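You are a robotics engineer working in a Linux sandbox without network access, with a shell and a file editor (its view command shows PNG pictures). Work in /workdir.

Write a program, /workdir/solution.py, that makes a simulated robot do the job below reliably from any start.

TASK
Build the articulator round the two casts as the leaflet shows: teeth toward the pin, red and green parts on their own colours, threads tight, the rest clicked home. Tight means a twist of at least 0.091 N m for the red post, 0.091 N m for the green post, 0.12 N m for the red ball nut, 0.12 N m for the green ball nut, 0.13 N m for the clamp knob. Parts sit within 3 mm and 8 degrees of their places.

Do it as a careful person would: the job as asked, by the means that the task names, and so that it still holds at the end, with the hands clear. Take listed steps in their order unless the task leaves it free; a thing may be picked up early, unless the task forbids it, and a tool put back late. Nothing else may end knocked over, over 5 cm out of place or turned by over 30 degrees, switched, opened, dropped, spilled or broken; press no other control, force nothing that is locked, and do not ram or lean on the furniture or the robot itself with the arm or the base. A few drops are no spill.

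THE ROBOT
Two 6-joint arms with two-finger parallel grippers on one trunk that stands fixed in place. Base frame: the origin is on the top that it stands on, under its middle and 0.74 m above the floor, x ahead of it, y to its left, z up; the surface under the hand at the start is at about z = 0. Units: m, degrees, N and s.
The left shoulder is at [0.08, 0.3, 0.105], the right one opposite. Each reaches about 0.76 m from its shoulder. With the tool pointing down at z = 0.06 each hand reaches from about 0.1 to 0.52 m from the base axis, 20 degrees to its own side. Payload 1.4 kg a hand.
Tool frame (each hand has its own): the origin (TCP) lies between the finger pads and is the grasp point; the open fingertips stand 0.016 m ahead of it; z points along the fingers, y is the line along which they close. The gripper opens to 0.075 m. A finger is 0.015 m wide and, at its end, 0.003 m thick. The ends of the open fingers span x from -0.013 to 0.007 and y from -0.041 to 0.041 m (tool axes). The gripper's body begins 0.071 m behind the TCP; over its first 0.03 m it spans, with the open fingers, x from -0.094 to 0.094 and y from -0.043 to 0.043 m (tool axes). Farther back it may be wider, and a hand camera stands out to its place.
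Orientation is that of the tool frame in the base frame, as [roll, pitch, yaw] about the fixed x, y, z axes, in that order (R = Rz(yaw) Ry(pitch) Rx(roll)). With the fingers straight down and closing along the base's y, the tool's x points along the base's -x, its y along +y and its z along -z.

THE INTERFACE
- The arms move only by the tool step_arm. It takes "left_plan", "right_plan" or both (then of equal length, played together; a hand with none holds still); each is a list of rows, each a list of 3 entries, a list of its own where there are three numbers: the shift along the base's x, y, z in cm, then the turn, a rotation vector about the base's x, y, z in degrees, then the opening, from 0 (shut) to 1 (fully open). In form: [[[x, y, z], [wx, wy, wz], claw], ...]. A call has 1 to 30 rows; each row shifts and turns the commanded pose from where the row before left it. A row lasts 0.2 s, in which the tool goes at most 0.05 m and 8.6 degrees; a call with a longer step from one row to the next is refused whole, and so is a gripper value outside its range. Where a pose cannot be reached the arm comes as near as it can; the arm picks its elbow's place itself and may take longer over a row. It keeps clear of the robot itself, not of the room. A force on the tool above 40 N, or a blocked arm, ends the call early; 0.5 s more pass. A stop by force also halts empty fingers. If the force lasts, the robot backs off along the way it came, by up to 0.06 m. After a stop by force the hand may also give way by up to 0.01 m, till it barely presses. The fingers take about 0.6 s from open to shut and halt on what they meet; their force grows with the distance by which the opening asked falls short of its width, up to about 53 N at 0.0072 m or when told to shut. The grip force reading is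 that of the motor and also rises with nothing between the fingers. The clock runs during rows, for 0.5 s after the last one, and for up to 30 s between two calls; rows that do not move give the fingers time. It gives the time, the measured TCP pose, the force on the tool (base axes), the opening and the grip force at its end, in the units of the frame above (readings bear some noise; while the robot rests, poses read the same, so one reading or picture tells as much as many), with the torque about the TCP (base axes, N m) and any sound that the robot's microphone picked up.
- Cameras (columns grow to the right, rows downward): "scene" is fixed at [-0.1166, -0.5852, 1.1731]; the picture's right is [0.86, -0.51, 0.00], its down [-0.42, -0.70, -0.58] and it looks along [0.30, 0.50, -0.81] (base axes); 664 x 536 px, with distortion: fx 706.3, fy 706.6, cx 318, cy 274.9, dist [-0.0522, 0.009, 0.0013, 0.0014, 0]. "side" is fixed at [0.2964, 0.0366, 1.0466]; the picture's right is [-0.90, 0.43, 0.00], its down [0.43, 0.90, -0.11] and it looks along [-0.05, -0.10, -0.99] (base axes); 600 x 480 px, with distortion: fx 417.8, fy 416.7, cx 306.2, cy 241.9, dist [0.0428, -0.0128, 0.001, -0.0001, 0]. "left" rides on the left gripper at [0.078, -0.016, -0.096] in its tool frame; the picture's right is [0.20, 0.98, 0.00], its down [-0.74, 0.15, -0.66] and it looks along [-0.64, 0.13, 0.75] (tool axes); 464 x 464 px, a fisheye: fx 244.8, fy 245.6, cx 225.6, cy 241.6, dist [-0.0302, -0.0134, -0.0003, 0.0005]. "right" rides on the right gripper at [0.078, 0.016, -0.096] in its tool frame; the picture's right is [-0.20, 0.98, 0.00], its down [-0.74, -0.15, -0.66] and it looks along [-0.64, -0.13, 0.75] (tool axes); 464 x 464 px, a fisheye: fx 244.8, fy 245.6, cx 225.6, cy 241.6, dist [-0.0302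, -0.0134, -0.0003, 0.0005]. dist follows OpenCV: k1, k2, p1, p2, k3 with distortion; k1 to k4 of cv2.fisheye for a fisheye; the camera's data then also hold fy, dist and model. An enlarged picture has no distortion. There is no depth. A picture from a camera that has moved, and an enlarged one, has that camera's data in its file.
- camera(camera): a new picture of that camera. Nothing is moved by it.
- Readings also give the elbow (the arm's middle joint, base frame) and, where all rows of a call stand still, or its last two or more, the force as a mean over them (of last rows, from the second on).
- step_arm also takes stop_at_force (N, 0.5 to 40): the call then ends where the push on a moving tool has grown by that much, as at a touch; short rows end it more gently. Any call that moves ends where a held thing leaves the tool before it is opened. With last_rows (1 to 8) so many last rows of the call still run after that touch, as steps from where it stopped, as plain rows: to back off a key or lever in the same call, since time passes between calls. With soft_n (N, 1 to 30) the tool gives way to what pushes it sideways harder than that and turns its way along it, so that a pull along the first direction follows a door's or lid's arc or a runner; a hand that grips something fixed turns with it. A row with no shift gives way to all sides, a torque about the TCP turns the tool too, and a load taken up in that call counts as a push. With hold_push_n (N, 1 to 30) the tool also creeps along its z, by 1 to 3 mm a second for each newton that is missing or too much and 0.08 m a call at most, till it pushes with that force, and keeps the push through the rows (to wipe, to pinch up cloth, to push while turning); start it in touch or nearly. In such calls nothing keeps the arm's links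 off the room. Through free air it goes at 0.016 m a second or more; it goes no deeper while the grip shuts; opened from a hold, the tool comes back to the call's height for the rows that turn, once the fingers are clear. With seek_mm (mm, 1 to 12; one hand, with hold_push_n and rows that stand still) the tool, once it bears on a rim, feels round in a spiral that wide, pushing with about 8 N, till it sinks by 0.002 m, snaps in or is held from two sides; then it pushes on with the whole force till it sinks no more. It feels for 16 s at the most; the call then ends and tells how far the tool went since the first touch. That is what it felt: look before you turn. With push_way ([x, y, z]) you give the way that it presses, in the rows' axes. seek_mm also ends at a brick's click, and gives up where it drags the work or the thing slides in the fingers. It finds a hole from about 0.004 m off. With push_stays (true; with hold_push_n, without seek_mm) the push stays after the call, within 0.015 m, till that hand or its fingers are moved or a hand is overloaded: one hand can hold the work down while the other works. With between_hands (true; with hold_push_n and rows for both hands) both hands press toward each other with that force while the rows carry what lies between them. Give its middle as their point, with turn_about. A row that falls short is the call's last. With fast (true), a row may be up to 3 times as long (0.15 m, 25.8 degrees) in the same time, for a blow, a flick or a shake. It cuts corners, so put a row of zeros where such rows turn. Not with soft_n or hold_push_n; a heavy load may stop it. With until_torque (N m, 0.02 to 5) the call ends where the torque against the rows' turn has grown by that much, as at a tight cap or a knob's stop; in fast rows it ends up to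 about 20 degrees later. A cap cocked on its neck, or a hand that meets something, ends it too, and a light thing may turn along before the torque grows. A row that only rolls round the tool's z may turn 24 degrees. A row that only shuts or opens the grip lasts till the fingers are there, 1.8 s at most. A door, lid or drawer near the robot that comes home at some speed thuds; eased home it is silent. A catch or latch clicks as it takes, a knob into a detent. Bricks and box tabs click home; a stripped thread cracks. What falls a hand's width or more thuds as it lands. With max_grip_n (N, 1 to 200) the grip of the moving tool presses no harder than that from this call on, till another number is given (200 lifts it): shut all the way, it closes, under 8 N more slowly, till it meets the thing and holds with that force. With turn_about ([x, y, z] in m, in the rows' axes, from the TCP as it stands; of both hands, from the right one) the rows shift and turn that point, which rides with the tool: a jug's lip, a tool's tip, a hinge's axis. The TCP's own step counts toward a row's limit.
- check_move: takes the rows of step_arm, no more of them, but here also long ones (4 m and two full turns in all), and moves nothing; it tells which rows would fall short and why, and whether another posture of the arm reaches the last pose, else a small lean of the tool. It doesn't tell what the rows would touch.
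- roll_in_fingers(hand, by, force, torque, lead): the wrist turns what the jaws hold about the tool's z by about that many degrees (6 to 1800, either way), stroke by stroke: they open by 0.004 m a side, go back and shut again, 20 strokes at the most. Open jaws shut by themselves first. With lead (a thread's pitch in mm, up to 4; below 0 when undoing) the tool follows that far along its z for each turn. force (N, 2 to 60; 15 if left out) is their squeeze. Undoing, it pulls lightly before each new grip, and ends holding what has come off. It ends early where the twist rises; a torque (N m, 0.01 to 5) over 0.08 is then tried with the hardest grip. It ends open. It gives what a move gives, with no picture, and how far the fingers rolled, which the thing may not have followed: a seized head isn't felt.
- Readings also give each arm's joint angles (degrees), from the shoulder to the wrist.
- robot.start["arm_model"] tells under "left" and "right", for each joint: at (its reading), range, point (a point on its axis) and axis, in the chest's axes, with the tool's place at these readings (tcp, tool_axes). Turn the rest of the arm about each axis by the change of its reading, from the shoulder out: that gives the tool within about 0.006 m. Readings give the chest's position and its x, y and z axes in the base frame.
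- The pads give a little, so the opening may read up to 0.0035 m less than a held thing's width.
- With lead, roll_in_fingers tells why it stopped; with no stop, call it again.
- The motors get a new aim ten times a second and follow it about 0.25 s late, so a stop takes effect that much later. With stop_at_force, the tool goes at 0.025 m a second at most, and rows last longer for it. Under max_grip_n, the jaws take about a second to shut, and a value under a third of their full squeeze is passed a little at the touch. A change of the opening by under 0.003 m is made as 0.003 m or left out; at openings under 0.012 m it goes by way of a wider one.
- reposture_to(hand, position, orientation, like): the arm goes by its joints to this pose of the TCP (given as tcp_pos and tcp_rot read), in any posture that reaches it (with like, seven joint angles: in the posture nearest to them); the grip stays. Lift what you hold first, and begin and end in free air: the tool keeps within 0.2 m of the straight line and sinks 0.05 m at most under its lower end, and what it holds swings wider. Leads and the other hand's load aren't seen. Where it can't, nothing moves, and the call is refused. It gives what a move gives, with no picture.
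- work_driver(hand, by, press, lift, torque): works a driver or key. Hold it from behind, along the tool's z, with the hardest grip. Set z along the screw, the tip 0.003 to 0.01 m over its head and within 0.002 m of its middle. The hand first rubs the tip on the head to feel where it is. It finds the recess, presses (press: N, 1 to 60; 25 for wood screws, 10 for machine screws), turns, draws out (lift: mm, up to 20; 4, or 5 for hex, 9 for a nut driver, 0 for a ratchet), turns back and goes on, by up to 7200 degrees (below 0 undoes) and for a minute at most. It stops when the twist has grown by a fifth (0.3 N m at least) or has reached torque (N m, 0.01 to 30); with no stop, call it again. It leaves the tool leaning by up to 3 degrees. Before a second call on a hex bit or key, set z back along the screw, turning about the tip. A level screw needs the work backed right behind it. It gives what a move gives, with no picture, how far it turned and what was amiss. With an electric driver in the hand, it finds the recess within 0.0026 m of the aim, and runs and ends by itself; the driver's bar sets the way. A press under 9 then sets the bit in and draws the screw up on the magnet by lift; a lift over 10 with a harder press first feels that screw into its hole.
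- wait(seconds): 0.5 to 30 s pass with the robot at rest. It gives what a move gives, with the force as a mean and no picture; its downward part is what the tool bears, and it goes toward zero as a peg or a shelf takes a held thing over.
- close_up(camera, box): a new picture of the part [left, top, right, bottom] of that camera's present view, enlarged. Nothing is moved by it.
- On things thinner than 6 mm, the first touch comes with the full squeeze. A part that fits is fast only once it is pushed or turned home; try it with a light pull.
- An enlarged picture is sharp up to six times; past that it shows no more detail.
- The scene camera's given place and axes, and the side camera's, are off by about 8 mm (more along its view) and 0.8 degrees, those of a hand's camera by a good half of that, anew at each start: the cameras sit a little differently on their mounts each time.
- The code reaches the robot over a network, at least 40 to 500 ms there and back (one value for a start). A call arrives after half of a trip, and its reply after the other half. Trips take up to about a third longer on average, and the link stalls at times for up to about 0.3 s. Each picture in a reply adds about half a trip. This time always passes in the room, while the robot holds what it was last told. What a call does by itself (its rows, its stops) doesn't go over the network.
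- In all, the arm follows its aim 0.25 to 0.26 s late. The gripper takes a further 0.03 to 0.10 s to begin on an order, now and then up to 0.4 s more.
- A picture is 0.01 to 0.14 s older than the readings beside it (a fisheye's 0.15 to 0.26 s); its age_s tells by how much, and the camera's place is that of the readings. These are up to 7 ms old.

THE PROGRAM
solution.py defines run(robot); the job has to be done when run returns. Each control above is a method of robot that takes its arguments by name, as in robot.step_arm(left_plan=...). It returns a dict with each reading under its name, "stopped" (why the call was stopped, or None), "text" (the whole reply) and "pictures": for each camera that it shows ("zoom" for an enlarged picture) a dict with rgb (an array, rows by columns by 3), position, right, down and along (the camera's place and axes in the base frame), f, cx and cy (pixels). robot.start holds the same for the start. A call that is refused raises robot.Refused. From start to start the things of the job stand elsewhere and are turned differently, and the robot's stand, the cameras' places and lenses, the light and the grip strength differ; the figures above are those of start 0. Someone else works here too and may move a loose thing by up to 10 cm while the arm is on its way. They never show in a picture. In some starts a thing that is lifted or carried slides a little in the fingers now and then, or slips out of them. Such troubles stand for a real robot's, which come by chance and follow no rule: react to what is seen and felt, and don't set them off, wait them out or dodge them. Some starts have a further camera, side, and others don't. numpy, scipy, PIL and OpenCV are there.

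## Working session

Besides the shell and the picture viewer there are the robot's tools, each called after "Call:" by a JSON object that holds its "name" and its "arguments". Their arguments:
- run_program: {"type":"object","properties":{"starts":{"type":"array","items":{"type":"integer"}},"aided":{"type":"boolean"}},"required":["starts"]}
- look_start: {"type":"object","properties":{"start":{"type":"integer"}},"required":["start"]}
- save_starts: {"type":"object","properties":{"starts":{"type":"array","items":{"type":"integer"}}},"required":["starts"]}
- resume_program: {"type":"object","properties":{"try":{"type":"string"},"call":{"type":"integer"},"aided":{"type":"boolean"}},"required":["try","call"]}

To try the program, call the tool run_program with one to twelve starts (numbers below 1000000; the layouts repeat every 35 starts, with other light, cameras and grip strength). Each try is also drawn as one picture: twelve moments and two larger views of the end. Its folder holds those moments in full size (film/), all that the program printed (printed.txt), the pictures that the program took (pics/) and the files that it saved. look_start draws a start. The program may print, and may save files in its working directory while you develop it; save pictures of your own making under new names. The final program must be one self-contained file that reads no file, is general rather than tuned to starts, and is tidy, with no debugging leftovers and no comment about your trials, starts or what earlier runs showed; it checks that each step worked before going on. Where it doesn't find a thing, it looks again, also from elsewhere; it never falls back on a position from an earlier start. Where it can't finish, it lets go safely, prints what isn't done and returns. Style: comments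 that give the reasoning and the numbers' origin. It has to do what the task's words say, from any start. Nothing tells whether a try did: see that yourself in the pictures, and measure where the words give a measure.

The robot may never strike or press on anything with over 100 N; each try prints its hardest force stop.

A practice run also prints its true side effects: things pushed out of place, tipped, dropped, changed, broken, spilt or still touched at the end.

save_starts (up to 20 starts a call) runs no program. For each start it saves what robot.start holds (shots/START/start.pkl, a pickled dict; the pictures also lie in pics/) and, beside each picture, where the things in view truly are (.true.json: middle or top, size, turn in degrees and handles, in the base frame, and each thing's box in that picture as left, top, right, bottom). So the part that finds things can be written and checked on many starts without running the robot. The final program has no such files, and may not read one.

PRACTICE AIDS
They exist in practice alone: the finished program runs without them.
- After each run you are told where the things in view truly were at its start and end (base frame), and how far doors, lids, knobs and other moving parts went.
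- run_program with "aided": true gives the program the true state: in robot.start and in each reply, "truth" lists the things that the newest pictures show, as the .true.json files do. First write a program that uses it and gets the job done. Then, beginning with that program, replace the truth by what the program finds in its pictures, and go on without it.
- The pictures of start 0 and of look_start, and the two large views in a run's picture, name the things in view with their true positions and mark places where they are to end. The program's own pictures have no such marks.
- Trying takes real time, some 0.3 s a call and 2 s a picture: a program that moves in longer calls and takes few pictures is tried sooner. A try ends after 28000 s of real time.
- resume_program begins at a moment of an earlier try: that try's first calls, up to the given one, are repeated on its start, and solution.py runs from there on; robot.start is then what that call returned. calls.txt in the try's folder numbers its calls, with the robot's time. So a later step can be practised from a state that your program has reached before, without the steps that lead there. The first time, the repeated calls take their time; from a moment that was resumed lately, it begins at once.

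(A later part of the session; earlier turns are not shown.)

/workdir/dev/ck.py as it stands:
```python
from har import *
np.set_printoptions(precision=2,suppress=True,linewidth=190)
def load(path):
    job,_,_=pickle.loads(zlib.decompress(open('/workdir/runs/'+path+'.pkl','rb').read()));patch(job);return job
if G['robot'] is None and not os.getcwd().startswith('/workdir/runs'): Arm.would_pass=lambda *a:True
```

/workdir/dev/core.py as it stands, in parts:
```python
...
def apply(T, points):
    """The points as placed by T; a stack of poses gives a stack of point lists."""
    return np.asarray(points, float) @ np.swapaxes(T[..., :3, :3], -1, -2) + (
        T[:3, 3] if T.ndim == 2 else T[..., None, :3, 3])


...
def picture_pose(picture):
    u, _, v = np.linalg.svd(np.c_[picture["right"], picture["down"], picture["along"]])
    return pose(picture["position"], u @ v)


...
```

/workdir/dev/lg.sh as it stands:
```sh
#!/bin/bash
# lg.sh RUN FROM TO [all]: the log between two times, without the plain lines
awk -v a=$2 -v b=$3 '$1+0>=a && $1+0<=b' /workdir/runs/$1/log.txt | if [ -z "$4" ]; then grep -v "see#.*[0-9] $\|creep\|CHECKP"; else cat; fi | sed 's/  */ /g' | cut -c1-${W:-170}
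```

```bash
cd /workdir/dev; cat f1.py; ls ../runs/038_start63/pics | head -100 | tr '\n' ' '; cat ../src/44_camera*
```

```text
# f1.py RUN_START ck part x y : searches the saved zoom pictures that show (x,y)
from ck import *
import json,glob
run,ckn,idx,x,y=sys.argv[1:6];job=load(run+'/'+ckn);B=job.bench;p=B.parts[int(idx)];P=np.array([float(x)/1e3,float(y)/1e3,0])
for f in sorted(glob.glob('/workdir/runs/%s/pics/*_zoom.json'%run))[:int(sys.argv[6]) if len(sys.argv)>6 else 70]:
    j=json.load(open(f));T=picture_pose(j);l=apply(inv(T),P);u,v=j['cx']+j['f']*l[0]/l[2],j['cy']+j['f']*l[1]/l[2]
    im=cv2.imread(f.replace('.json','.png'))[...,::-1]
    if not(l[2]>0 and 30<u<im.shape[1]-30 and 30<v<im.shape[0]-30): continue
    c=[c for c in B.fixed if np.linalg.norm(picture_pose(c.lens)[:3,3]-T[:3,3])<.01]
    if not c: continue
    c=c[0];c.value=np.eye(4);B.belief.add(c,c.JITTER);view=View(im.astype(np.float32),j['f'],np.array([j['cx'],j['cy']]),c,c.neutral);view.blockers=B.blockers(c)
    p.score=0;t=time.time();B.recheck(view);B.search(view,P,[p]);print(f[-13:-10],c.name,'%.2f'%p.score,apply(p.T,p.shape.middle)/MM,p.T[:3,2],'%.1fs'%(time.time()-t))
000_left.json 000_left.png 000_right.json 000_right.png 000_scene.json 000_scene.png 000_side.json 000_side.png 001_zoom.json 001_zoom.png 004_zoom.json 004_zoom.png 007_side.json 007_side.png 008_zoom.json 008_zoom.png 009_zoom.json 009_zoom.png 010_zoom.json 010_zoom.png 011_zoom.json 011_zoom.png 013_zoom.json 013_zoom.png 014_zoom.json 014_zoom.png 015_zoom.json 015_zoom.png 016_zoom.json 016_zoom.png 017_zoom.json 017_zoom.png 018_zoom.json 018_zoom.png 020_zoom.json 020_zoom.png 021_zoom.json 021_zoom.png 022_zoom.json 022_zoom.png 023_zoom.json 023_zoom.png 024_zoom.json 024_zoom.png 025_zoom.json 025_zoom.png 026_zoom.json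 026_zoom.png 027_zoom.json 027_zoom.png 028_zoom.json 028_zoom.png 029_zoom.json 029_zoom.png 030_zoom.json 030_zoom.png 031_zoom.json 031_zoom.png 032_zoom.json 032_zoom.png 033_zoom.json 033_zoom.png 034_zoom.json 034_zoom.png 035_zoom.json 035_zoom.png 036_zoom.json 036_zoom.png 037_zoom.json 037_zoom.png 038_zoom.json 038_zoom.png 040_zoom.json 040_zoom.png 041_zoom.json 041_zoom.png 042_zoom.json 042_zoom.png 043_scene.json 043_scene.png 044_zoom.json 044_zoom.png 045_zoom.json 045_zoom.png 046_zoom.json 046_zoom.png 047_zoom.json 047_zoom.png 048_zoom.json 048_zoom.png 049_zoom.json 049_zoom.png 050_zoom.json 050_zoom.png 051_zoom.json 051_zoom.png 052_zoom.json 052_zoom.png 054_zoom.json 054_zoom.png 

def picture_pose(picture):
    u, _, v = np.linalg.svd(np.c_[picture["right"], picture["down"], picture["along"]])
    return pose(picture["position"], u @ v)


class Camera(Node):
    """Takes enlarged pictures, which have no distortion, of given places. Its own pose is what a single
    picture is off by from the mount: the readings' noise, and the arm's creep since they were taken."""

    JITTER = np.repeat([0.5 * MM, 0.1 * DEG], 3)

    def __init__(self, robot, belief, name, wrist=None):
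        picture = robot.start["pictures"][name]
        T = picture_pose(picture)
        self.mount = Node(T if wrist is None else inv(forward(name, wrist.reading)) @ T, wrist)
        super().__init__(np.eye(4), self.mount)
        self.robot, self.belief, self.name, self.wrist, self.lens = robot, belief, name, wrist, picture
        # The task puts a fixed camera 8 mm and 0.8 degrees off, and a hand's by a good half of that.
        belief.add(self.mount, np.repeat([8 * MM, 0.8 * DEG], 3) * (1.0 if wrist is None else 0.6))
        self.size = np.array(picture["rgb"].shape[1::-1])
        self.neutral = neutral_colour(picture["rgb"])

    def pixels(self, flat):
        """Where the whole picture shows the directions (x, y, 1), to a pixel or two."""
        lens, radius = self.lens, np.maximum(np.linalg.norm(flat, axis=-1, keepdims=True), 1e-9)
        bent = np.arctan(radius) if lens.get("model") == "fisheye" else radius
        k1, k2 = lens.get("dist", (0, 0))[:2]
        return (lens["cx"], lens["cy"]) + lens["f"] * flat / radius * bent * (1 + k1 * bent ** 2 + k2 * bent ** 4)

    def sees(self, points, border=8):
        local = apply(inv(self.T), points)
        pixels = self.pixels(local[..., :2] / np.maximum(local[..., 2:], 1e-3))
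        return (local[..., 2] > 0.02) & ((pixels > border) & (pixels < self.size - border)).all(-1)

    def look(self, points, margin=0.0):
        """An enlarged picture of those of the points that are in view, or None."""
        self.value = np.eye(4)
        self.belief.add(self, self.JITTER)
        points = np.reshape(points, (-1, 3))
        local = apply(inv(self.T), points[self.sees(points, 0)])
        if not len(local):
            return None
        flat, room = local[:, :2] / local[:, 2:], margin / local[:, 2:]
        low, high = (flat - room).min(0), (flat + room).max(0)
        half = self.size * max(((high - low) / self.size).max(), 1 / (6 * self.lens["f"])) / 2
        # The picture is the rectangle round the box's straightened corners, so the box is the one
        # that fits inside the corners of the rectangle that is wanted.
        corners = self.pixels((low + high) / 2 + half * np.array([[[-1, -1], [1, -1]], [[-1, 1], [1, 1]]]))
        box = np.r_[np.maximum([corners[:, 0, 0].max(), corners[0, :, 1].max()], 0),
                    np.minimum([corners[:, 1, 0].min(), corners[1, :, 1].min()], self.size - 1)].round()
        if (box[2:] - box[:2]).min() < 12:
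            return None
        picture = self.robot.close_up(camera=self.name, box=box.astype(int).tolist())["pictures"]["zoom"]
        # Flutes and threads, which the shapes leave out, would show at more than 4 pixels to the millimetre.
        share = min(1.0, 4 / MM * local[:, 2].mean() / picture["f"])
        rgb = cv2.resize(picture["rgb"].astype(np.float32), None, fx=share, fy=share, interpolation=cv2.INTER_AREA)
        return View(rgb, picture["f"] * share, np.add((picture["cx"], picture["cy"]), 0.5) * share - 0.5, self, self.neutral)
```

```bash
cd /workdir/dev; cat > mz.py <<'E'
# mz.py RUN x y last : crops of the saved zoom pictures round a point
from ck import *
import json,glob
run,x,y,last=sys.argv[1:5];P=np.array([float(x)/1e3,float(y)/1e3,0]);out=[]
for f in sorted(glob.glob('/workdir/runs/%s/pics/*_zoom.json'%run),key=lambda f:int(f.split('/')[-1].split('_')[0])):
    n=int(f.split('/')[-1].split('_')[0])
    if n>int(last): break
    j=json.load(open(f));T=picture_pose(j);l=apply(inv(T),P);u,v=j['cx']+j['f']*l[0]/l[2],j['cy']+j['f']*l[1]/l[2]
    im=cv2.imread(f.replace('.json','.png'))
    if not(l[2]>0 and 10<u<im.shape[1]-10 and 10<v<im.shape[0]-10): continue
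    s=300/(0.24*j['f']/l[2]);c=cv2.warpAffine(im,np.array([[s,0,150-s*u],[0,s,150-s*v]]),(300,300));cv2.putText(c,str(n),(5,20),0,0.7,(0,0,255),2);out.append(c)
out+=[np.zeros_like(out[0])]*(-len(out)%4);cv2.imwrite('../tmp/m.png',np.vstack([np.hstack(out[i:i+4]) for i in range(0,len(out),4)]))
E
python3 mz.py 038_start63 478 -172 175
```

```text
(no output)
```

View /workdir/tmp/m.png

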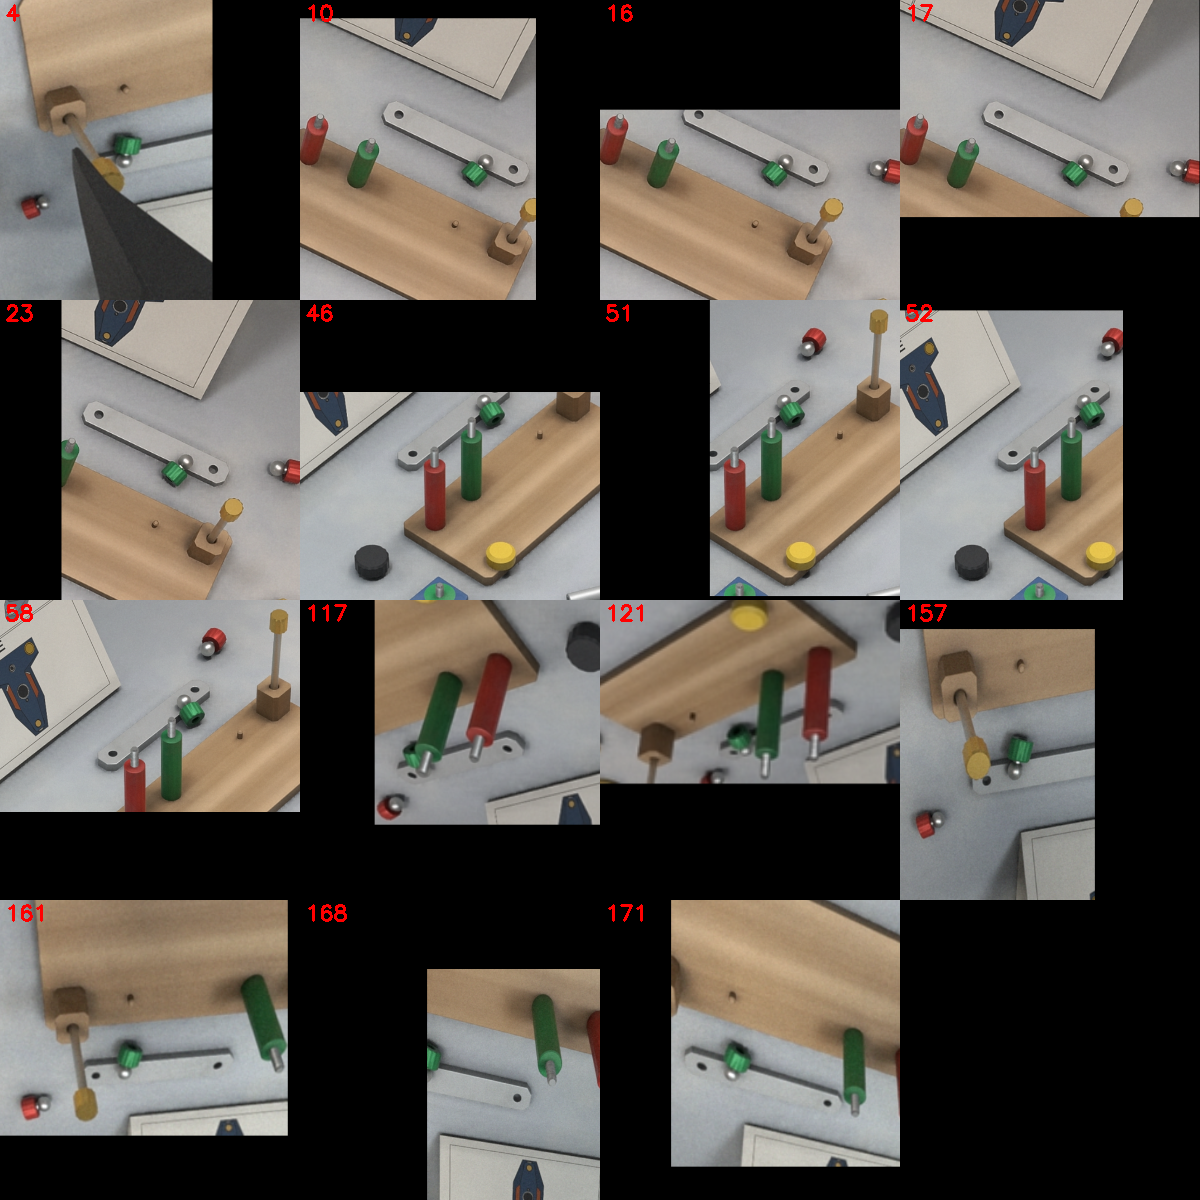

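```bash
cd /workdir/dev; sed -n 1,75p ../src/38_kit*; grep -n "stages\|travel" ../src/38_kit* | head -30
```

```text
# ======================================================================================
# The kit: where each part belongs, how it may lie about, and where it can be held.
# ======================================================================================

ROUND = 24                                              # a round part is tried in so many spins


def leaning(degrees):
    """Which way is up, in the axes of a part that has fallen over by an angle about its x."""
    return rot(X * degrees * DEG) @ Z


def count_usual(ways):
    """In a list of ways, the rare ones follow after None."""
    return [way is None for way in [*ways, None]].index(True)


Grips = namedtuple("Grips", "pose width price")


def grips_at(sites, is_round):
    """The tool poses, in a part's axes, that hold it at the sites: from every side round the line of
    closing and to several depths. Deep holds at the first site are the cheapest."""
    grips, usual = [], count_usual(sites)
    for number, (point, line, width, (least, most)) in enumerate(filter(None, sites)):
        price = 0.3 * number if number < usual else 4.0
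        for angle, flip in itertools.product(np.arange(-180, 180, 7.5), (0,) if is_round else (0, 180)):
            axes = swing(Y, line) @ rot(Y * angle * DEG) @ TOOL_DOWN @ rot(Z * flip * DEG)
            for depth in np.linspace(least, most, 1 + min(5, round((most - least) / 1.3))):
                grips.append((pose(np.multiply(point, MM) + axes @ (Z * depth * MM - TIP), axes), width * MM,
                              price + math.exp((least - depth) / 3)))
    return Grips(*map(np.array, zip(*grips))) if grips else None


class Part(Body):
    """Lengths are given in millimetres.

    seat: its place in the lower frame, and the part that carries it.
    spins: how many turns about z leave it the same.
    rests: which way may be up when it lies about.
    grips: the point between the pads, the line of closing, the width, and the range of how far the
        fingertips may pass that point. The rare ones serve to get it out of a tight place.
    travel: how far it goes down from first meeting a peg to its seat; thread: how much of that is screwed.
    twist: what the task asks of a thread, in N m.
    layings: the ways, besides the first of rests, that it may be set down for a new grip.
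    loose: it neither screws nor clicks, but is held by later parts.
    mark: a sphere round the feature that tells which way it lies, where its outline does not.
    """

    def __init__(self, name, shape, colour, seat, on=None, spins=1, rests=(0,), grips=(), travel=0, thread=0,
                 twist=0.0, layings=(), loose=False, mark=None):
        super().__init__(shape, pose(0.27 * X))         # till it is seen, the search for it begins mid-bench
        self.name, self.colour, self.on, self.spins, self.loose = name, colour, on, spins, loose
        self.seat, self.stages, self.thread = pose(np.multiply(seat, MM)), np.ravel(travel) * MM, thread * MM
        self.travel = self.stages[0]
        self.usual = count_usual(rests)
        self.rests = [leaning(rest) if np.isscalar(rest) else rest for rest in rests if rest is not None]
        self.layings = [(self.rests[0], 0.0)] + [(leaning(angle), 1.0) for angle in layings]
        self.grips = grips_at(grips, spins == ROUND)
        self.small = shape.radius < 0.025 or spins == ROUND   # such a one often lies on top of another
        self.score, self.home, self.clicked = 0.0, False, False
        self.offered = False                            # whether it has been brought down to its seat
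        self.mark, self.twist, self.turned = mark, twist, 0.0
        self.cramped = 0                                # how often there seemed to be no room to take it
        self.duds = []                                  # where it seemed to be, but was not from close by

    def resting(self, up, yaws):
        """Its poses with that way up and its middle over the origin, one for each of the yaws."""
        rotation = swing(up, Z) if up[2] > -0.999 else rot(X * math.pi)
        place = -rotation @ self.shape.middle
        place[2] = -(self.shape.hull @ up).min()
        return pose(rotation=rot(np.outer(yaws, Z))) @ pose(place, rotation)

45:    travel: how far it goes down from first meeting a peg to its seat; thread: how much of that is screwed.
52:    def __init__(self, name, shape, colour, seat, on=None, spins=1, rests=(0,), grips=(), travel=0, thread=0,
56:        self.seat, self.stages, self.thread = pose(np.multiply(seat, MM)), np.ravel(travel) * MM, thread * MM
57:        self.travel = self.stages[0]
82:                  [((0, 0, 50), Y, 16, (4, 17))], travel=11, thread=4, twist=0.091, layings=(90,))
85:               [((x, 0, 3.9), Y, 19.8, (0, 3)) for x in (0, -25, 25)], travel=17, loose=True)
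87:                 [((0, 0, 6.5), Y, 17.7, (1.5, 8)), None, ((0, 0, 12.2), Z, 24.4, (4, 4))], travel=9, thread=6, twist=0.12)
98:                 travel=7, layings=(90,), loose=True, mark=(0, 0, 11, 17))
100:                 [((0, 0, 5.5), Y, 28, (1.5, 8))], travel=6, layings=(90, 97), mark=hole)
102:                 cast_grips(6, 0, (1.5, 12)), travel=5, layings=(-90,), loose=True)
104:                 cast_grips(30, 0.8, (3, 12)), travel=5, layings=(-90,), loose=True)
106:                  plate_grips, travel=5, layings=(90,), loose=True, mark=(0, -17, 12, 6))
109:               travel=(22, 9), layings=(-90,), loose=True, mark=(0, 46, 17, 6))
111:               [((0, 0, 96), Y, 13.8, (3, 8))], travel=88, loose=True)
113:                [((0, 0, 8.5), Y, 25.6, (2, 7))], travel=9, thread=6, twist=0.13, layings=(90, 97), mark=hole)
116:                    ((0, 0, 20.1), Z, 40.2, (3, 3))], travel=7)
118:                 [((0, 0, 4.5), Y, 22, (0, 8))], travel=6, layings=(90, 97), mark=hole) for x in (-50, 50)]
```

```bash
cd /workdir/dev; W=200 ./lg.sh 038_start69 2900 3700 | grep -v "creep\|stroke\|see_seat\|see#.*lower frame" | head -150
```

```text
2917.8 close_in = J2 1.00 rest [-0.2 -0.9 -0.3] tilt 0.3 p[258.8 22.8 143.2] F[-0.5 1.5 -1.2] Mz0.02 w24.7
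2921.2 sink = p[258.6 20.4 135.2] F[-0.1 1.7 4.1] Mz0.00 w24.7
2927.5 TRUE clamp knob rel [-1.1 -0.0 127.0] yaw -71 tilt 0 z [119.0 134.0] frame [259.0 22.0] -91.0
2927.5 check_seat = h 6.1
2936.0 tighten clamp knob
2942.9 travel = left p[269.1 20.6 175.3] F[-0.8 1.9 2.2] Mz-0.08 w40.6
2942.9 see_articulator = left True yaw -92.2
2949.5 close_in = J2 0.65 rest [0.4 -0.5 -0.0] tilt 0.5 p[268.1 23.9 144.6] F[0.0 -0.1 -1.2] Mz-0.01 w40.6
2959.2 set_grip = w24.8 F34
3207.1 set_grip = w24.1 F34
3222.4 see_articulator = left True yaw -92.0
3239.0 set_grip = w24.7 F34
3248.8 see_articulator = left True yaw -92.4
3259.5 set_grip = w24.8 F34
3269.4 see_articulator = left True yaw -92.7
3275.1 see_articulator = left True yaw -92.9
3275.1 tighten = turned 2212
3275.1 TRUE clamp knob rel [-1.1 -0.0 121.0] yaw -97 tilt 0 z [113.0 128.0] frame [259.0 22.0] -91.0
3275.1 ===== support pin
3275.1 plan support pin right final=False tilt 8>8 take[0.0 3.6 22.5] q[ 52 5 126 56 2 -13]>[ 80 34 87 67 1 -10] 2.1s
3293.5 travel = right p[188.3 -158.0 51.6] F[0.9 -0.2 3.8] Mz-0.07 w21.6
3293.5 pick support pin
3302.6 close_in = J2 1.11 rest [-0.1 0.1 -0.0] tilt 1.7 p[193.1 -150.4 22.3] F[2.1 2.6 1.3] Mz0.02 w21.6
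3305.9 set_grip = w10.5 F57
3307.8 set_down support pin
3311.8 travel = right p[122.0 23.8 52.1] F[-1.4 0.8 3.5] Mz-0.01 w10.5
3316.7 sink = p[125.3 20.8 21.7] F[-0.7 -5.1 4.7] Mz0.01 w10.5
3320.2 plan support pin right final=True tilt 45>45 take[-0.1 4.0 18.0] q[ 74 -9 148 -2 -12 -12]>[ 29 23 91 64 -45 92] 1.3s
3325.1 travel = right p[125.9 10.4 51.3] F[-1.7 0.9 5.1] Mz-0.12 w21.6
3325.1 pick support pin
3337.9 close_in = J2 0.35 rest [-1.8 -0.3 -0.2] tilt 0.5 p[128.2 10.9 21.1] F[1.0 1.4 0.5] Mz0.02 w21.6
3344.5 set_grip = w10.4 F57
3346.4 mate support pin
3352.7 travel = right p[320.4 6.9 166.0] F[-9.2 -2.5 -2.3] Mz0.01 w10.4
3352.7 see_articulator = right True yaw -92.6
3362.0 see_articulator = left True yaw -92.1
3362.0 witnesses = ['left', 'right'] eye [-142.1 166.4 62.1] q[ -7 -41 146 9 49 -30]
3369.5 close_in = J2 0.28 rest [0.1 0.1 0.1] tilt 0.6 p[318.7 6.7 151.3] F[3.0 1.5 0.4] Mz-0.03 w10.4
3372.7 sink = p[319.4 7.1 143.2] F[-0.3 0.6 5.1] Mz-0.06 w10.4
3379.2 check_seat = h 1.6
3386.1 push_home support pin
3397.7 travel = left p[312.0 19.2 205.2] F[-5.8 8.1 -7.3] Mz-0.08 w0.0
3397.7 see_articulator = left True yaw -92.9
3406.1 close_in = J2 0.70 rest [0.0 -0.2 0.0] tilt 0.2 p[311.6 19.7 175.3] F[2.4 -1.3 1.3] Mz0.00 w0.0
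3408.6 sink = p[312.0 19.0 170.4] F[-2.0 2.6 4.1] Mz-0.01 w0.0
3416.7 >> stopped in row 3 (left hand): the arm was blocked (hand on something outside); the commanded pose is now the measured one
3420.8 push_home = click False
3420.8 push_home support pin
3422.3 travel = left p[311.4 19.3 199.0] F[6.3 -5.1 6.0] Mz0.05 w0.0
3422.3 see_articulator = left True yaw -93.1
3430.6 close_in = J2 0.08 rest [0.2 0.3 -0.0] tilt 0.3 p[311.3 18.3 171.3] F[0.0 1.1 -1.4] Mz-0.03 w0.0
3432.7 sink = p[311.5 17.7 170.0] F[-3.4 4.1 5.1] Mz-0.03 w0.0
3440.3 >> stopped in row 3 (left hand): the arm was blocked (hand on something outside); the commanded pose is now the measured one
3444.4 push_home = click False
3455.3 see_articulator = right True yaw -92.3
3455.3 witnesses = ['right', 'left'] eye [-19.8 -172.3 91.5] q[ 57 -26 134 39 -6 -104]
3464.4 see_articulator = right True yaw -92.5
3464.4 witnesses = ['right', 'left'] eye [-139.1 -219.4 86.8] q[ 99 -49 161 8 45 -82]
3464.4 check_seat = h 1.5
3475.7 ===== joint cap
3475.7 plan joint cap right final=True tilt 23>22 take[-0.2 0.6 3.0] q[ 17 20 111 48 -23 93]>[ 68 35 64 78 22 -97] 1.2s
3488.8 travel = right p[354.8 -107.3 51.6] F[-0.5 -0.9 3.1] Mz0.06 w32.3
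3488.8 pick joint cap
3508.4 close_in = J2 0.60 rest [0.8 3.1 3.0] tilt 10.0 p[353.3 -102.2 26.3] F[2.0 1.7 2.8] Mz-0.06 w32.3
3511.6 set_grip = w20.2 F57
3513.5 mate joint cap
3523.6 travel = right p[312.4 65.6 154.0] F[-1.1 -12.0 -4.4] Mz-0.04 w20.2
3523.6 see_articulator = right True yaw -92.2
3536.4 see_articulator = left True yaw -92.6
3536.4 witnesses = ['left', 'right'] eye [150.1 200.5 6.4] q[ -7 8 109 32 52 100]
3540.9 close_in = J2 -0.54 rest [-0.0 0.3 -0.1] tilt 1.4 p[316.5 70.3 132.0] F[0.8 11.5 4.4] Mz-0.06 w20.2
3544.0 sink = p[315.6 70.9 128.7] F[-1.9 2.7 9.6] Mz0.10 w20.2
3550.5 TRUE joint cap rel [250.3 149.4 16.0] yaw -5 tilt 0 z [10.0 21.0] frame [259.0 22.0] -91.0
3550.5 TRUE joint cap rel [-50.1 56.1 120.0] yaw -174 tilt 0 z [115.0 126.0] frame [259.0 22.0] -91.0
3550.5 check_seat = h 1.7
3560.1 push_home joint cap
3575.4 travel = left p[320.1 66.9 167.1] F[-1.7 3.0 0.0] Mz0.05 w0.0
3575.4 see_articulator = left True yaw -92.7
3598.2 close_in = J2 0.29 rest [-0.9 1.2 0.1] tilt 0.3 p[326.8 65.7 143.2] F[0.6 0.0 0.5] Mz0.00 w0.0
3600.5 sink = p[326.6 65.4 139.0] F[-5.1 5.1 3.5] Mz-0.01 w0.0
3603.0 >> heard: snap
3607.2 push_home = click True
3607.2 TRUE joint cap rel [250.3 149.4 16.0] yaw -5 tilt 0 z [10.0 21.0] frame [259.0 22.0] -91.0
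3607.2 TRUE joint cap rel [-50.1 56.1 119.0] yaw -168 tilt 0 z [114.0 125.0] frame [259.0 22.0] -91.0
3607.2 ===== joint cap
3607.2 plan joint cap right final=True tilt 8>7 take[-0.0 0.4 1.3] q[ 14 21 101 57 -7 -83]>[45 26 70 76 0 2] 1.0s
3622.5 travel = right p[406.4 -241.5 53.6] F[0.0 -0.6 3.7] Mz-0.06 w32.1
3622.5 pick joint cap
3646.3 close_in = J2 0.17 rest [-1.3 0.1 -0.0] tilt 0.7 p[408.8 -239.2 28.6] F[0.2 0.3 1.1] Mz-0.05 w32.1
3649.6 set_grip = w20.7 F57
3651.5 mate joint cap
3655.1 travel = right p[315.5 -36.9 152.1] F[-7.6 -8.4 -5.8] Mz0.08 w20.7
3655.1 see_articulator = right True yaw -92.3
3667.1 see_articulator = left True yaw -92.5
3667.1 witnesses = ['left', 'right'] eye [15.8 302.0 140.9] q[-22 -39 130 18 25 82]
3683.4 close_in = J2 -0.03 rest [3.8 4.5 -0.4] tilt 0.5 p[316.9 -38.8 135.1] F[-6.6 -7.8 -0.2] Mz0.08 w20.7
3686.2 sink = p[317.6 -39.6 134.2] F[2.6 3.2 16.1] Mz0.04 w20.7
```

```bash
cd /workdir/dev; ls ../runs/038_start69 | head -40; W=200 ./lg.sh 038_start69 3360 3466 all | grep -v "see#.*lower frame" | cut -c1-150; grep -h "heard" ../runs/038_start{36,55,69,100,86}/log.txt; grep -c . /dev/null; for s in 36 55 69 100 86; do echo $s; grep -A60 "===== support pin" ../runs/038_start$s/log.txt | head -0; awk '/===== support pin/{f=1} /===== joint cap/{f=0} f' ../runs/038_start$s/log.txt | grep -E "plan |heard|check_seat =|push_home =|stopped"; done
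```

```text
calls.txt
ck_01.pkl
ck_02.pkl
ck_03.pkl
ck_04.pkl
ck_05.pkl
ck_06.pkl
ck_07.pkl
ck_08.pkl
ck_09.pkl
ck_10.pkl
ck_11.pkl
ck_12.pkl
ck_13.pkl
ck_14.pkl
ck_15.pkl
ck_16.pkl
film
film.png
log.txt
obs.pkl
ov
pics
printed.txt
sends.pkl
solution.py
3362.0 see_articulator = left True yaw -92.1
3362.0 see#922 le support pin 0.71 su1.1 d[-0.1 0.2 -3.8] 0.6 
3362.0 see_seat = [1 1] h 12.1 off [-4.9 -2.1] sd [1.4 1.6 0.5] tilt 1.6
3362.0 witnesses = ['left', 'right'] eye [-142.1 166.4 62.1] q[ -7 -41 146 9 49 -30]
3362.0 see#924 le support pin 0.73 su0.2 d[0.5 -0.6 -0.2] 0.1 
3362.0 see#926 ri support pin 0.74 su0.6 d[-0.3 0.1 -0.0] 1.4 
3362.0 see_seat = [2 2] h 11.9 off [-4.8 -2.3] sd [0.2 0.2 0.1] tilt 1.6
3366.2 see#928 le support pin 0.70 su0.5 d[0.2 -0.6 0.8] 0.4 
3366.2 see#930 ri support pin 0.74 su0.3 d[-0.1 0.2 0.1] 0.3 
3366.2 see_seat = [2 2] h 8.4 off [-1.8 -0.8] sd [0.2 0.2 0.1] tilt 1.6
3369.5 creep = [0.0 -0.4 0.0 -0.5 0.1 0.2]
3369.5 see#932 le support pin 0.71 su0.3 d[0.2 -0.0 -0.7] 0.5 
3369.5 see#934 ri support pin 0.77 su0.4 d[-0.2 0.2 0.1] 0.4 
3369.5 see_seat = [2 2] h 8.6 off [-0.1 -0.2] sd [0.1 0.2 0.1] tilt 1.1
3369.5 close_in = J2 0.28 rest [0.1 0.1 0.1] tilt 0.6 p[318.7 6.7 151.3] F[3.0 1.5 0.4] Mz-0.03 w10.4
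3372.7 sink = p[319.4 7.1 143.2] F[-0.3 0.6 5.1] Mz-0.06 w10.4
3372.7 see#936 le support pin 0.69 su0.3 d[0.4 0.2 0.9] 0.3 
3372.7 see#938 ri support pin 0.76 su0.3 d[-0.0 -0.0 0.0] 0.2 
3372.7 see_seat = [2 2] h 1.5 off [-0.0 0.1] sd [0.1 0.1 0.1] tilt 2.1
3379.2 see#940 le support pin 0.71 su0.9 d[0.2 -0.0 -1.1] 2.0 
3379.2 see#942 ri support pin 0.79 su0.4 d[-0.1 -0.0 -0.0] 0.8 
3379.2 see_seat = [2 2] h 1.5 off [-0.2 -0.1] sd [0.2 0.1 0.1] tilt 0.4
3379.2 check_seat = h 1.6
3386.1 push_home support pin
3397.7 travel = left p[312.0 19.2 205.2] F[-5.8 8.1 -7.3] Mz-0.08 w0.0
3397.7 see_articulator = left True yaw -92.9
3406.1 creep = [0.0 -0.4 0.0 -0.3 -0.1 0.2]
3406.1 close_in = J2 0.70 rest [0.0 -0.2 0.0] tilt 0.2 p[311.6 19.7 175.3] F[2.4 -1.3 1.3] Mz0.00 w0.0
3408.6 sink = p[312.0 19.0 170.4] F[-2.0 2.6 4.1] Mz-0.01 w0.0
3416.7 >> stopped in row 3 (left hand): the arm was blocked (hand on something outside); the commanded pose is now the measured one
3420.8 push_home = click False
3420.8 push_home support pin
3422.3 travel = left p[311.4 19.3 199.0] F[6.3 -5.1 6.0] Mz0.05 w0.0
3422.3 see_articulator = left True yaw -93.1
3430.6 creep = [0.0 -0.6 0.0 -0.3 0.0 0.2]
3430.6 close_in = J2 0.08 rest [0.2 0.3 -0.0] tilt 0.3 p[311.3 18.3 171.3] F[0.0 1.1 -1.4] Mz-0.03 w0.0
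3432.7 sink = p[311.5 17.7 170.0] F[-3.4 4.1 5.1] Mz-0.03 w0.0
3440.3 >> stopped in row 3 (left hand): the arm was blocked (hand on something outside); the commanded pose is now the measured one
3444.4 push_home = click False
3455.3 see_articulator = right True yaw -92.3
3455.3 see#951 ri support pin 0.84 su0.3 d[0.1 0.3 0.2] 0.3 
3455.3 see_seat = [1 1] h 1.5 off [-0.1 0.3] sd [0.2 1.4 0.6] tilt 0.4
3455.3 witnesses = ['right', 'left'] eye [-19.8 -172.3 91.5] q[ 57 -26 134 39 -6 -104]
3455.3 see#953 ri support pin 0.85 su0.1 d[0.0 0.2 -0.0] 0.1 
3455.3 see#955 le support pin 0.65 su0.8 d[-0.0 -0.6 0.1] 0.5 
3455.3 see_seat = [2 2] h 1.6 off [-0.1 -0.0] sd [0.1 0.1 0.1] tilt 0.1
3455.3 see#957 ri support pin 0.85 su0.2 d[0.0 0.6 -0.0] 0.5 
3455.3 see#959 le support pin 0.65 su0.7 d[-0.0 -0.6 0.0] 0.8 
3455.3 see_seat = [2 2] h 1.6 off [-0.1 -0.0] sd [0.1 0.1 0.1] tilt 0.1
3464.4 see_articulator = right True yaw -92.5
3464.4 see#962 ri support pin 0.85 su0.4 d[0.5 1.4 -0.8] 0.1 
3464.4 see_seat = [1 1] h 0.8 off [0.9 1.5] sd [1.5 2.4 0.7] tilt 0.3
3464.4 witnesses = ['right', 'left'] eye [-139.1 -219.4 86.8] q[ 99 -49 161 8 45 -82]
3464.4 see#964 ri support pin 0.87 su0.3 d[0.6 1.0 -0.2] 0.1 
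3464.4 see#966 le support pin 0.64 su1.0 d[-1.4 -2.2 0.9] 0.1 
3464.4 see_seat = [2 2] h 1.4 off [-0.1 -0.1] sd [0.1 0.1 0.1] tilt 0.2
3464.4 check_seat = h 1.5
1731.9    >> heard: snap
2966.7    >> heard: snap
3035.2    >> heard: snap
1972.6    >> heard: snap
3319.7    >> heard: snap
3477.7    >> heard: snap
3569.3    >> heard: snap
1982.4    >> heard: snap
3603.0    >> heard: snap
3837.3    >> heard: snap
1699.9    >> heard: snap
2937.7    >> heard: snap
3026.6    >> heard: snap
1932.4    >> heard: snap
2967.5    >> heard: snap
3118.7    >> heard: snap
0
36
2726.3  plan support pin right final=False tilt 15>15 take[-0.0 1.4 22.4] q[ 8 31 90 45 -2 -6]>[ 50  33  85  51 -10 -39] 3.9s
2758.4  plan support pin left final=True tilt 43>45 take[0.0 2.5 19.5] q[-34  13 122  18  35  47]>[-92  11 107  65 -44  88] 1.4s
2819.9  check_seat = h 1.7
2864.1  push_home = click False
2894.8  push_home = click False
2902.2  check_seat = h 1.7
55
3125.6  plan support pin NONE 0.1s
3125.6  plan support pin NONE 0.1s
3125.6  plan support pin left final=False tilt 45>0 take[2.1 2.1 20.1] q[-26  22 113   3 -18 -18]>[-36  24 100  56   0 -36] 3.0s
3159.1  plan support pin right final=False tilt 7>8 take[-0.0 3.6 21.5] q[38 46 67 70 -7 73]>[ 58 -11 141  48  -7 103] 4.0s
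3219.8  plan support pin right final=True tilt 45>45 take[0.0 1.1 20.9] q[ 51 -12 145  42 -45 -83]>[ 24   0 118  55 -45 100] 1.5s
3279.9  check_seat = h 2.0
3319.7    >> heard: snap
3324.6  push_home = click True
69
3275.1  plan support pin right final=False tilt 8>8 take[0.0 3.6 22.5] q[ 52   5 126  56   2 -13]>[ 80  34  87  67   1 -10] 2.1s
3320.2  plan support pin right final=True tilt 45>45 take[-0.1 4.0 18.0] q[ 74  -9 148  -2 -12 -12]>[ 29  23  91  64 -45  92] 1.3s
3379.2  check_seat = h 1.6
3416.7    >> stopped in row 3 (left hand): the arm was blocked (hand on something outside); the commanded pose is now the measured one
3420.8  push_home = click False
3440.3    >> stopped in row 3 (left hand): the arm was blocked (hand on something outside); the commanded pose is now the measured one
3444.4  push_home = click False
3464.4  check_seat = h 1.5
100
2419.1  plan support pin left final=False tilt 16>8 take[-0.1 1.5 22.2] q[-45  23  99  48 -12 -48]>[-74  29  93  65  -2  16] 1.4s
2454.8  plan support pin left final=True tilt 43>45 take[-0.0 1.1 20.9] q[-62 -11 148   3  19  21]>[ 17  10 107  73  44 -75] 1.1s
2503.3  check_seat = h 1.4
2538.8  push_home = click False
2555.6  push_home = click False
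2565.7  check_seat = h 1.2
86
2716.4  plan support pin left final=True tilt 37>53 take[0.0 1.2 21.1] q[-37  33  89  36 -31 -52]>[  3   1 122  62  52 -84] 1.1s
2787.9  check_seat = h 1.4
2830.2  push_home = click False
2851.3  push_home = click False
2860.5  check_seat = h 1.3
```

```bash
cd /workdir/runs; for f in 0[23]*_start*/log.txt; do if grep -q "===== support pin" $f; then echo "== $f"; awk '/===== support pin/{f=1} /===== joint cap/{f=0} f' $f | grep -E "final=True|heard|check_seat =|push_home =|stopped|send =|TRUE" | cut -c1-130; fi; done | tail -190
```

```text
== 030_start0/log.txt
3542.6 plan support pin left final=True tilt 29>60 take[-0.0 1.3 21.2] q[-41  45  68  39  -9 -17]>[-64  19 109  79 -56  59] 0.7s
3659.5    >> heard: snap
== 032_start15/log.txt
2548.1  plan support pin right final=True tilt 44>45 take[-0.0 1.1 20.9] q[ 60  11 127  -1  12  13]>[ 14  13 104  60 -45  95] 0.7s
2626.4  check_seat = h 1.5
2650.7    >> stopped in row 3 (right hand): the arm was blocked (hand on something outside); the commanded pose is now the measure
2654.6  push_home = click False
2663.6    >> heard: snap
2667.3  push_home = click True
== 032_start17/log.txt
3203.9  plan support pin left final=True tilt 44>45 take[0.0 1.1 20.9] q[-73  10 128  -1  11  12]>[-24  13 104  58  45 -97] 0.9s
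3281.3  check_seat = h 1.4
3332.2    >> heard: snap
3337.3  push_home = click True
== 032_start18/log.txt
3063.1  plan support pin right final=True tilt 43>45 take[-0.0 2.5 19.5] q[ 67  -5 143   2 -15 -17]>[ 12  16 100  61 -45  95] 0.7s
3136.8  check_seat = h 1.1
3162.6    >> heard: snap
3167.2  push_home = click True
== 032_start21/log.txt
2538.5  plan support pin left final=True tilt 44>45 take[0.0 1.1 20.9] q[-64 -11 149   2  18  19]>[ -32   30   80   63   45 -100] 
2626.6  check_seat = h 1.1
2666.2    >> stopped in row 3 (right hand): the arm was blocked (hand on something outside); the commanded pose is now the measure
2670.4  push_home = click False
2696.3    >> heard: snap
2700.3  push_home = click True
== 037_start42/log.txt
2655.6  plan support pin left final=True tilt 43>45 take[0.0 2.5 19.5] q[-66  -3 141   0 -14 -16]>[-50  -2 120  66 -45  84] 1.1s
2738.1  check_seat = h 1.7
2778.6  push_home = click False
2799.3  push_home = click False
2810.4  check_seat = h 1.2
== 037_start54/log.txt
2741.6  plan support pin right final=True tilt 30>60 take[0.0 1.3 21.2] q[-28  45  67  42 -15 -29]>[-39 -23 147  47 -59 101] 0.8s
2802.4  check_seat = h 1.7
2838.9  push_home = click False
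2862.9  push_home = click False
2872.1  check_seat = h 1.5
== 037_start58/log.txt
2366.2  plan support pin right final=True tilt 43>46 take[-0.0 2.5 19.5] q[ 67  -1 140   0 -15 -17]>[ 51  40  66  61 -44 110] 1.1s
2436.8  check_seat = h 1.4
2484.3  push_home = click False
2499.6    >> heard: snap
2503.4  push_home = click True
== 037_start60/log.txt
2380.2  plan support pin left final=True tilt 37>52 take[0.0 1.2 21.1] q[-27  33  88  40 -32 -57]>[ 18   2 121  58  52 -89] 0.9s
2448.9  check_seat = h 1.7
2480.8  push_home = click False
2497.8  push_home = click False
2508.4  check_seat = h 1.5
== 037_start61/log.txt
2689.5  plan support pin left final=True tilt 43>45 take[0.0 2.5 19.5] q[-65  -4 142   1 -13 -15]>[-60   7 111  64 -45  87] 1.3s
2769.2  check_seat = h 1.4
2806.2  push_home = click False
2830.0  push_home = click False
2840.7  check_seat = h 1.5
== 037_start62/log.txt
2587.4  plan support pin left final=True tilt 45>45 take[0.0 1.1 20.9] q[-54  33  94  20  32  39]>[-17  27  85  66  45 -94] 0.8s
2666.3  check_seat = h 1.3
2698.7    >> heard: snap
2703.2  push_home = click True
== 037_start65/log.txt
2813.1  plan support pin right final=True tilt 37>53 take[0.0 1.2 21.1] q[-80  34 100  39 -37 101]>[60 38 63 26  0  0] 0.9s
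== 038_start100/log.txt
2454.8  plan support pin left final=True tilt 43>45 take[-0.0 1.1 20.9] q[-62 -11 148   3  19  21]>[ 17  10 107  73  44 -75] 1.1s
2503.3  check_seat = h 1.4
2538.8  push_home = click False
2555.6  push_home = click False
2565.7  check_seat = h 1.2
== 038_start36/log.txt
2758.4  plan support pin left final=True tilt 43>45 take[0.0 2.5 19.5] q[-34  13 122  18  35  47]>[-92  11 107  65 -44  88] 1.4s
2819.9  check_seat = h 1.7
2864.1  push_home = click False
2894.8  push_home = click False
2902.2  check_seat = h 1.7
== 038_start55/log.txt
3219.8  plan support pin right final=True tilt 45>45 take[0.0 1.1 20.9] q[ 51 -12 145  42 -45 -83]>[ 24   0 118  55 -45 100] 1.5s
3279.9  check_seat = h 2.0
3319.7    >> heard: snap
3324.6  push_home = click True
== 038_start69/log.txt
3320.2  plan support pin right final=True tilt 45>45 take[-0.1 4.0 18.0] q[ 74  -9 148  -2 -12 -12]>[ 29  23  91  64 -45  92] 1.3s
3379.2  check_seat = h 1.6
3416.7    >> stopped in row 3 (left hand): the arm was blocked (hand on something outside); the commanded pose is now the measured
3420.8  push_home = click False
3440.3    >> stopped in row 3 (left hand): the arm was blocked (hand on something outside); the commanded pose is now the measured
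3444.4  push_home = click False
3464.4  check_seat = h 1.5
== 038_start86/log.txt
2716.4  plan support pin left final=True tilt 37>53 take[0.0 1.2 21.1] q[-37  33  89  36 -31 -52]>[  3   1 122  62  52 -84] 1.1s
2787.9  check_seat = h 1.4
2830.2  push_home = click False
2851.3  push_home = click False
2860.5  check_seat = h 1.3
```

```bash
cd /workdir; sed -n 76,119p src/38_kit*; grep -n -A14 "def support_pin\|def upper_frame\|def joint_cap\|def cap\|def pin_table" src/32_parts*
```

```text
def kit():
    """The parts in the order of the leaflet."""
    disc, hole = (0, 38, None, 180, 90, 142), (0, 0, 0, 5.5)
    frame = Part("lower frame", lower_frame(), BLUE, (0, 0, 0))
    posts = [Part(name + " post", post(colour), colour, (x, 56, 16), frame, ROUND, (0, None, 90),
                  [((0, 0, 50), Y, 16, (4, 17))], travel=11, thread=4, twist=0.091, layings=(90,))
             for name, colour, x in (("red", RED, -50), ("green", GREEN, 50))]
    bar = Part("cross bar", cross_bar(), STEEL, (0, 56, 78), frame, 2, (0, None, 90),
               [((x, 0, 3.9), Y, 19.8, (0, 3)) for x in (0, -25, 25)], travel=17, loose=True)
    nuts = [Part(name + " ball nut", ball_nut(colour), colour, (x, 56, 86), on, ROUND, (90, 108, 0),
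                 [((0, 0, 6.5), Y, 17.7, (1.5, 8)), None, ((0, 0, 12.2), Z, 24.4, (4, 4))], travel=9, thread=6, twist=0.12)
            for name, colour, x, on in (("red", RED, -50, posts[0]), ("green", GREEN, 50, posts[1]))]
    plate_grips = [((0, 0, 4), line, width, (0, 12)) for line, width in ((X, 58), (Y, 50), (X + Y, 65), (Y - X, 65))]
    plate_grips += [None] + [((x * way, y * way, 4), line, width, (1, 2.3))
                             for x, y, line, width in ((0, 13, X, 58), (16, 0, Y, 50)) for way in (-1, 1)]
    cast_faces = [(0, 5, X, 59.4), (0, 0, Y, 54), (6.5, 0, (0.63, 0.77, 0), 62.7), (-6.5, 0, (-0.63, 0.77, 0), 62.7)]

    def cast_grips(z, less, depths):
        return [((x, y, z), line, width - less, depths) for x, y, line, width in cast_faces] + [None] + [
            ((x, y, z + 3.5), line, width - less, (1.5, 2.8)) for x, y, line, width in [(0, 17, X, 59.4), *cast_faces]]
    black = Part("black plate", black_plate(), BLACK, (0, 0, 16), frame, 2, (0, None, 180, 90), plate_grips,
                 travel=7, layings=(90,), loose=True, mark=(0, 0, 11, 17))
    table = Part("pin table", pin_table(), WHITE, (0, -64, 16), frame, ROUND, disc,
                 [((0, 0, 5.5), Y, 28, (1.5, 8))], travel=6, layings=(90, 97), mark=hole)
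    lower = Part("lower cast", lower_cast(), YELLOW, (0, 0, 24), black, 1, (0, None, 180, -90),
                 cast_grips(6, 0, (1.5, 12)), travel=5, layings=(-90,), loose=True)
    upper = Part("upper cast", upper_cast(), WHITE, (0, 0, 56), lower, 1, (0, None, 180, -90),
                 cast_grips(30, 0.8, (3, 12)), travel=5, layings=(-90,), loose=True)
    orange = Part("orange plate", orange_plate(), ORANGE, (0, 0, 93), upper, 1, (0, None, 139, -139, 90),
                  plate_grips, travel=5, layings=(90,), loose=True, mark=(0, -17, 12, 6))
    top = Part("upper frame", upper_frame(), BLUE, (0, 0, 101), orange, 1, (0, None, 180, -90),
               [((0, 15, 6.5), X, 40, (1.5, 12)), None, ((0, -18, 6.5), X, 40, (3, 4.3))],
               travel=(22, 9), layings=(-90,), loose=True, mark=(0, 46, 17, 6))
    pin = Part("guide pin", guide_pin(), YELLOW, (0, -64, 26), top, ROUND, (0, None, -87),
               [((0, 0, 96), Y, 13.8, (3, 8))], travel=88, loose=True)
    knob = Part("clamp knob", clamp_knob(), BLACK, (0, 0, 114), orange, ROUND, disc,
                [((0, 0, 8.5), Y, 25.6, (2, 7))], travel=9, thread=6, twist=0.13, layings=(90, 97), mark=hole)
    support = Part("support pin", support_pin(), BLACK, (0, 46, 114), top, ROUND, (90, None, 0),
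                   [((0, 0, 22), Y, 12, (1.5, 12)), None, ((0, 0, 7), Y, 12, (3, 3)), ((0, 0, 33), Y, 13, (3, 3)),
                    ((0, 0, 20.1), Z, 40.2, (3, 3))], travel=7)
    caps = [Part("joint cap", joint_cap(), YELLOW, (x, 56, 114), top, ROUND, (0, 38, 180, None, 90, 142),
                 [((0, 0, 4.5), Y, 22, (0, 8))], travel=6, layings=(90, 97), mark=hole) for x in (-50, 50)]
    return [frame, *posts, bar, *nuts, black, table, lower, upper, orange, top, pin, knob, support, *caps]
53:def pin_table():
54-    s = Shape()
55-    s.lathe([(14, 2.1), (14, 9.5), (13.4, 10)], WHITE)
56-    s.piece(np.vstack([at_height(circle(11, 12), z) for z in (0, 2.1)]), ANY)
57-    s.spot(4.5, 0)
58-    return s.finish()
59-
60-
61-def horseshoe(s, colour, foot, shoulder, crown):
62-    """Gum and teeth. Only the foot of the gum is a crisp edge."""
63-    gum = ([(0, -25.3), (14, -21.5), (23.4, -10.6), (28.2, 5), (28.2, 22.5)],
64-           [(0, -5.5), (3, -5.5), (6, -5.5), (13, 7), (17, 24.5)])
65-    teeth = ([(0, -20), (11, -17), (19, -8), (24, 4), (25, 16)], [(0, -16), (8, -13), (14, -6), (18, 5), (19, 17)])
66-    for side in (-1, 1):
67-        for k in range(4):
--
96:def upper_frame():
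97-    s = Shape()
98-    s.slab(mirrored([(11, -75), (20, -26), (20, 28), (64, 42), (64, 70)]), 0, 12.9, BLUE, convex=T_SHAPE)
99-    for x in (-50, 50):
100-        s.peg(4, 12.9, 18.8, (x, 56), chamfer=1.5)
101-    s.peg(2.5, 12.9, 19.8, (0, 46))
102-    for radius, y in ((3.5, 0), (3, -17), (4.4, -64)):
103-        s.spot(radius, 12.9, (0, y))
104-    return s.finish()
105-
106-
107-def guide_pin():
108-    s = Shape()
109-    s.lathe([(1, 0), (3, 4), (3, 89.6)], STEEL)
110-    s.lathe([(6.9, 89.6), (6.9, 102.8)], YELLOW)
--
122:def support_pin():
123-    s = Shape()
124-    s.lathe([(6, 0), (6, 32)], STEEL)
125-    s.lathe([(6.5, 32), (6.5, 37.2), (3.9, 40.2)], BLACK)
126-    s.spot(3.3, 0)
127-    return s.finish()
128-
129-
130:def joint_cap():
131-    s = Shape()
132-    s.lathe([(11, 0), (11, 8.2), (8.5, 10.8)], YELLOW)
133-    s.spot(4.6, 0)
134-    return s.finish()
135-
136-
137-def rack():
138-    """The loose board that the posts and the guide pin stand in; the red post is at its origin."""
139-    s = Shape()
140-    s.slab(np.add(octagon(101.8, 44, 4), (84.3, -24.4)), 0, 10, WOOD)
141-    s.slab(np.add(octagon(11, 11, 3), (168, 0)), 10, 40.5, WOOD)
142-    s.lathe([(2.2, 10), (2.2, 18)], WOOD, (126, 0))
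143-    return s.finish()
144-
```

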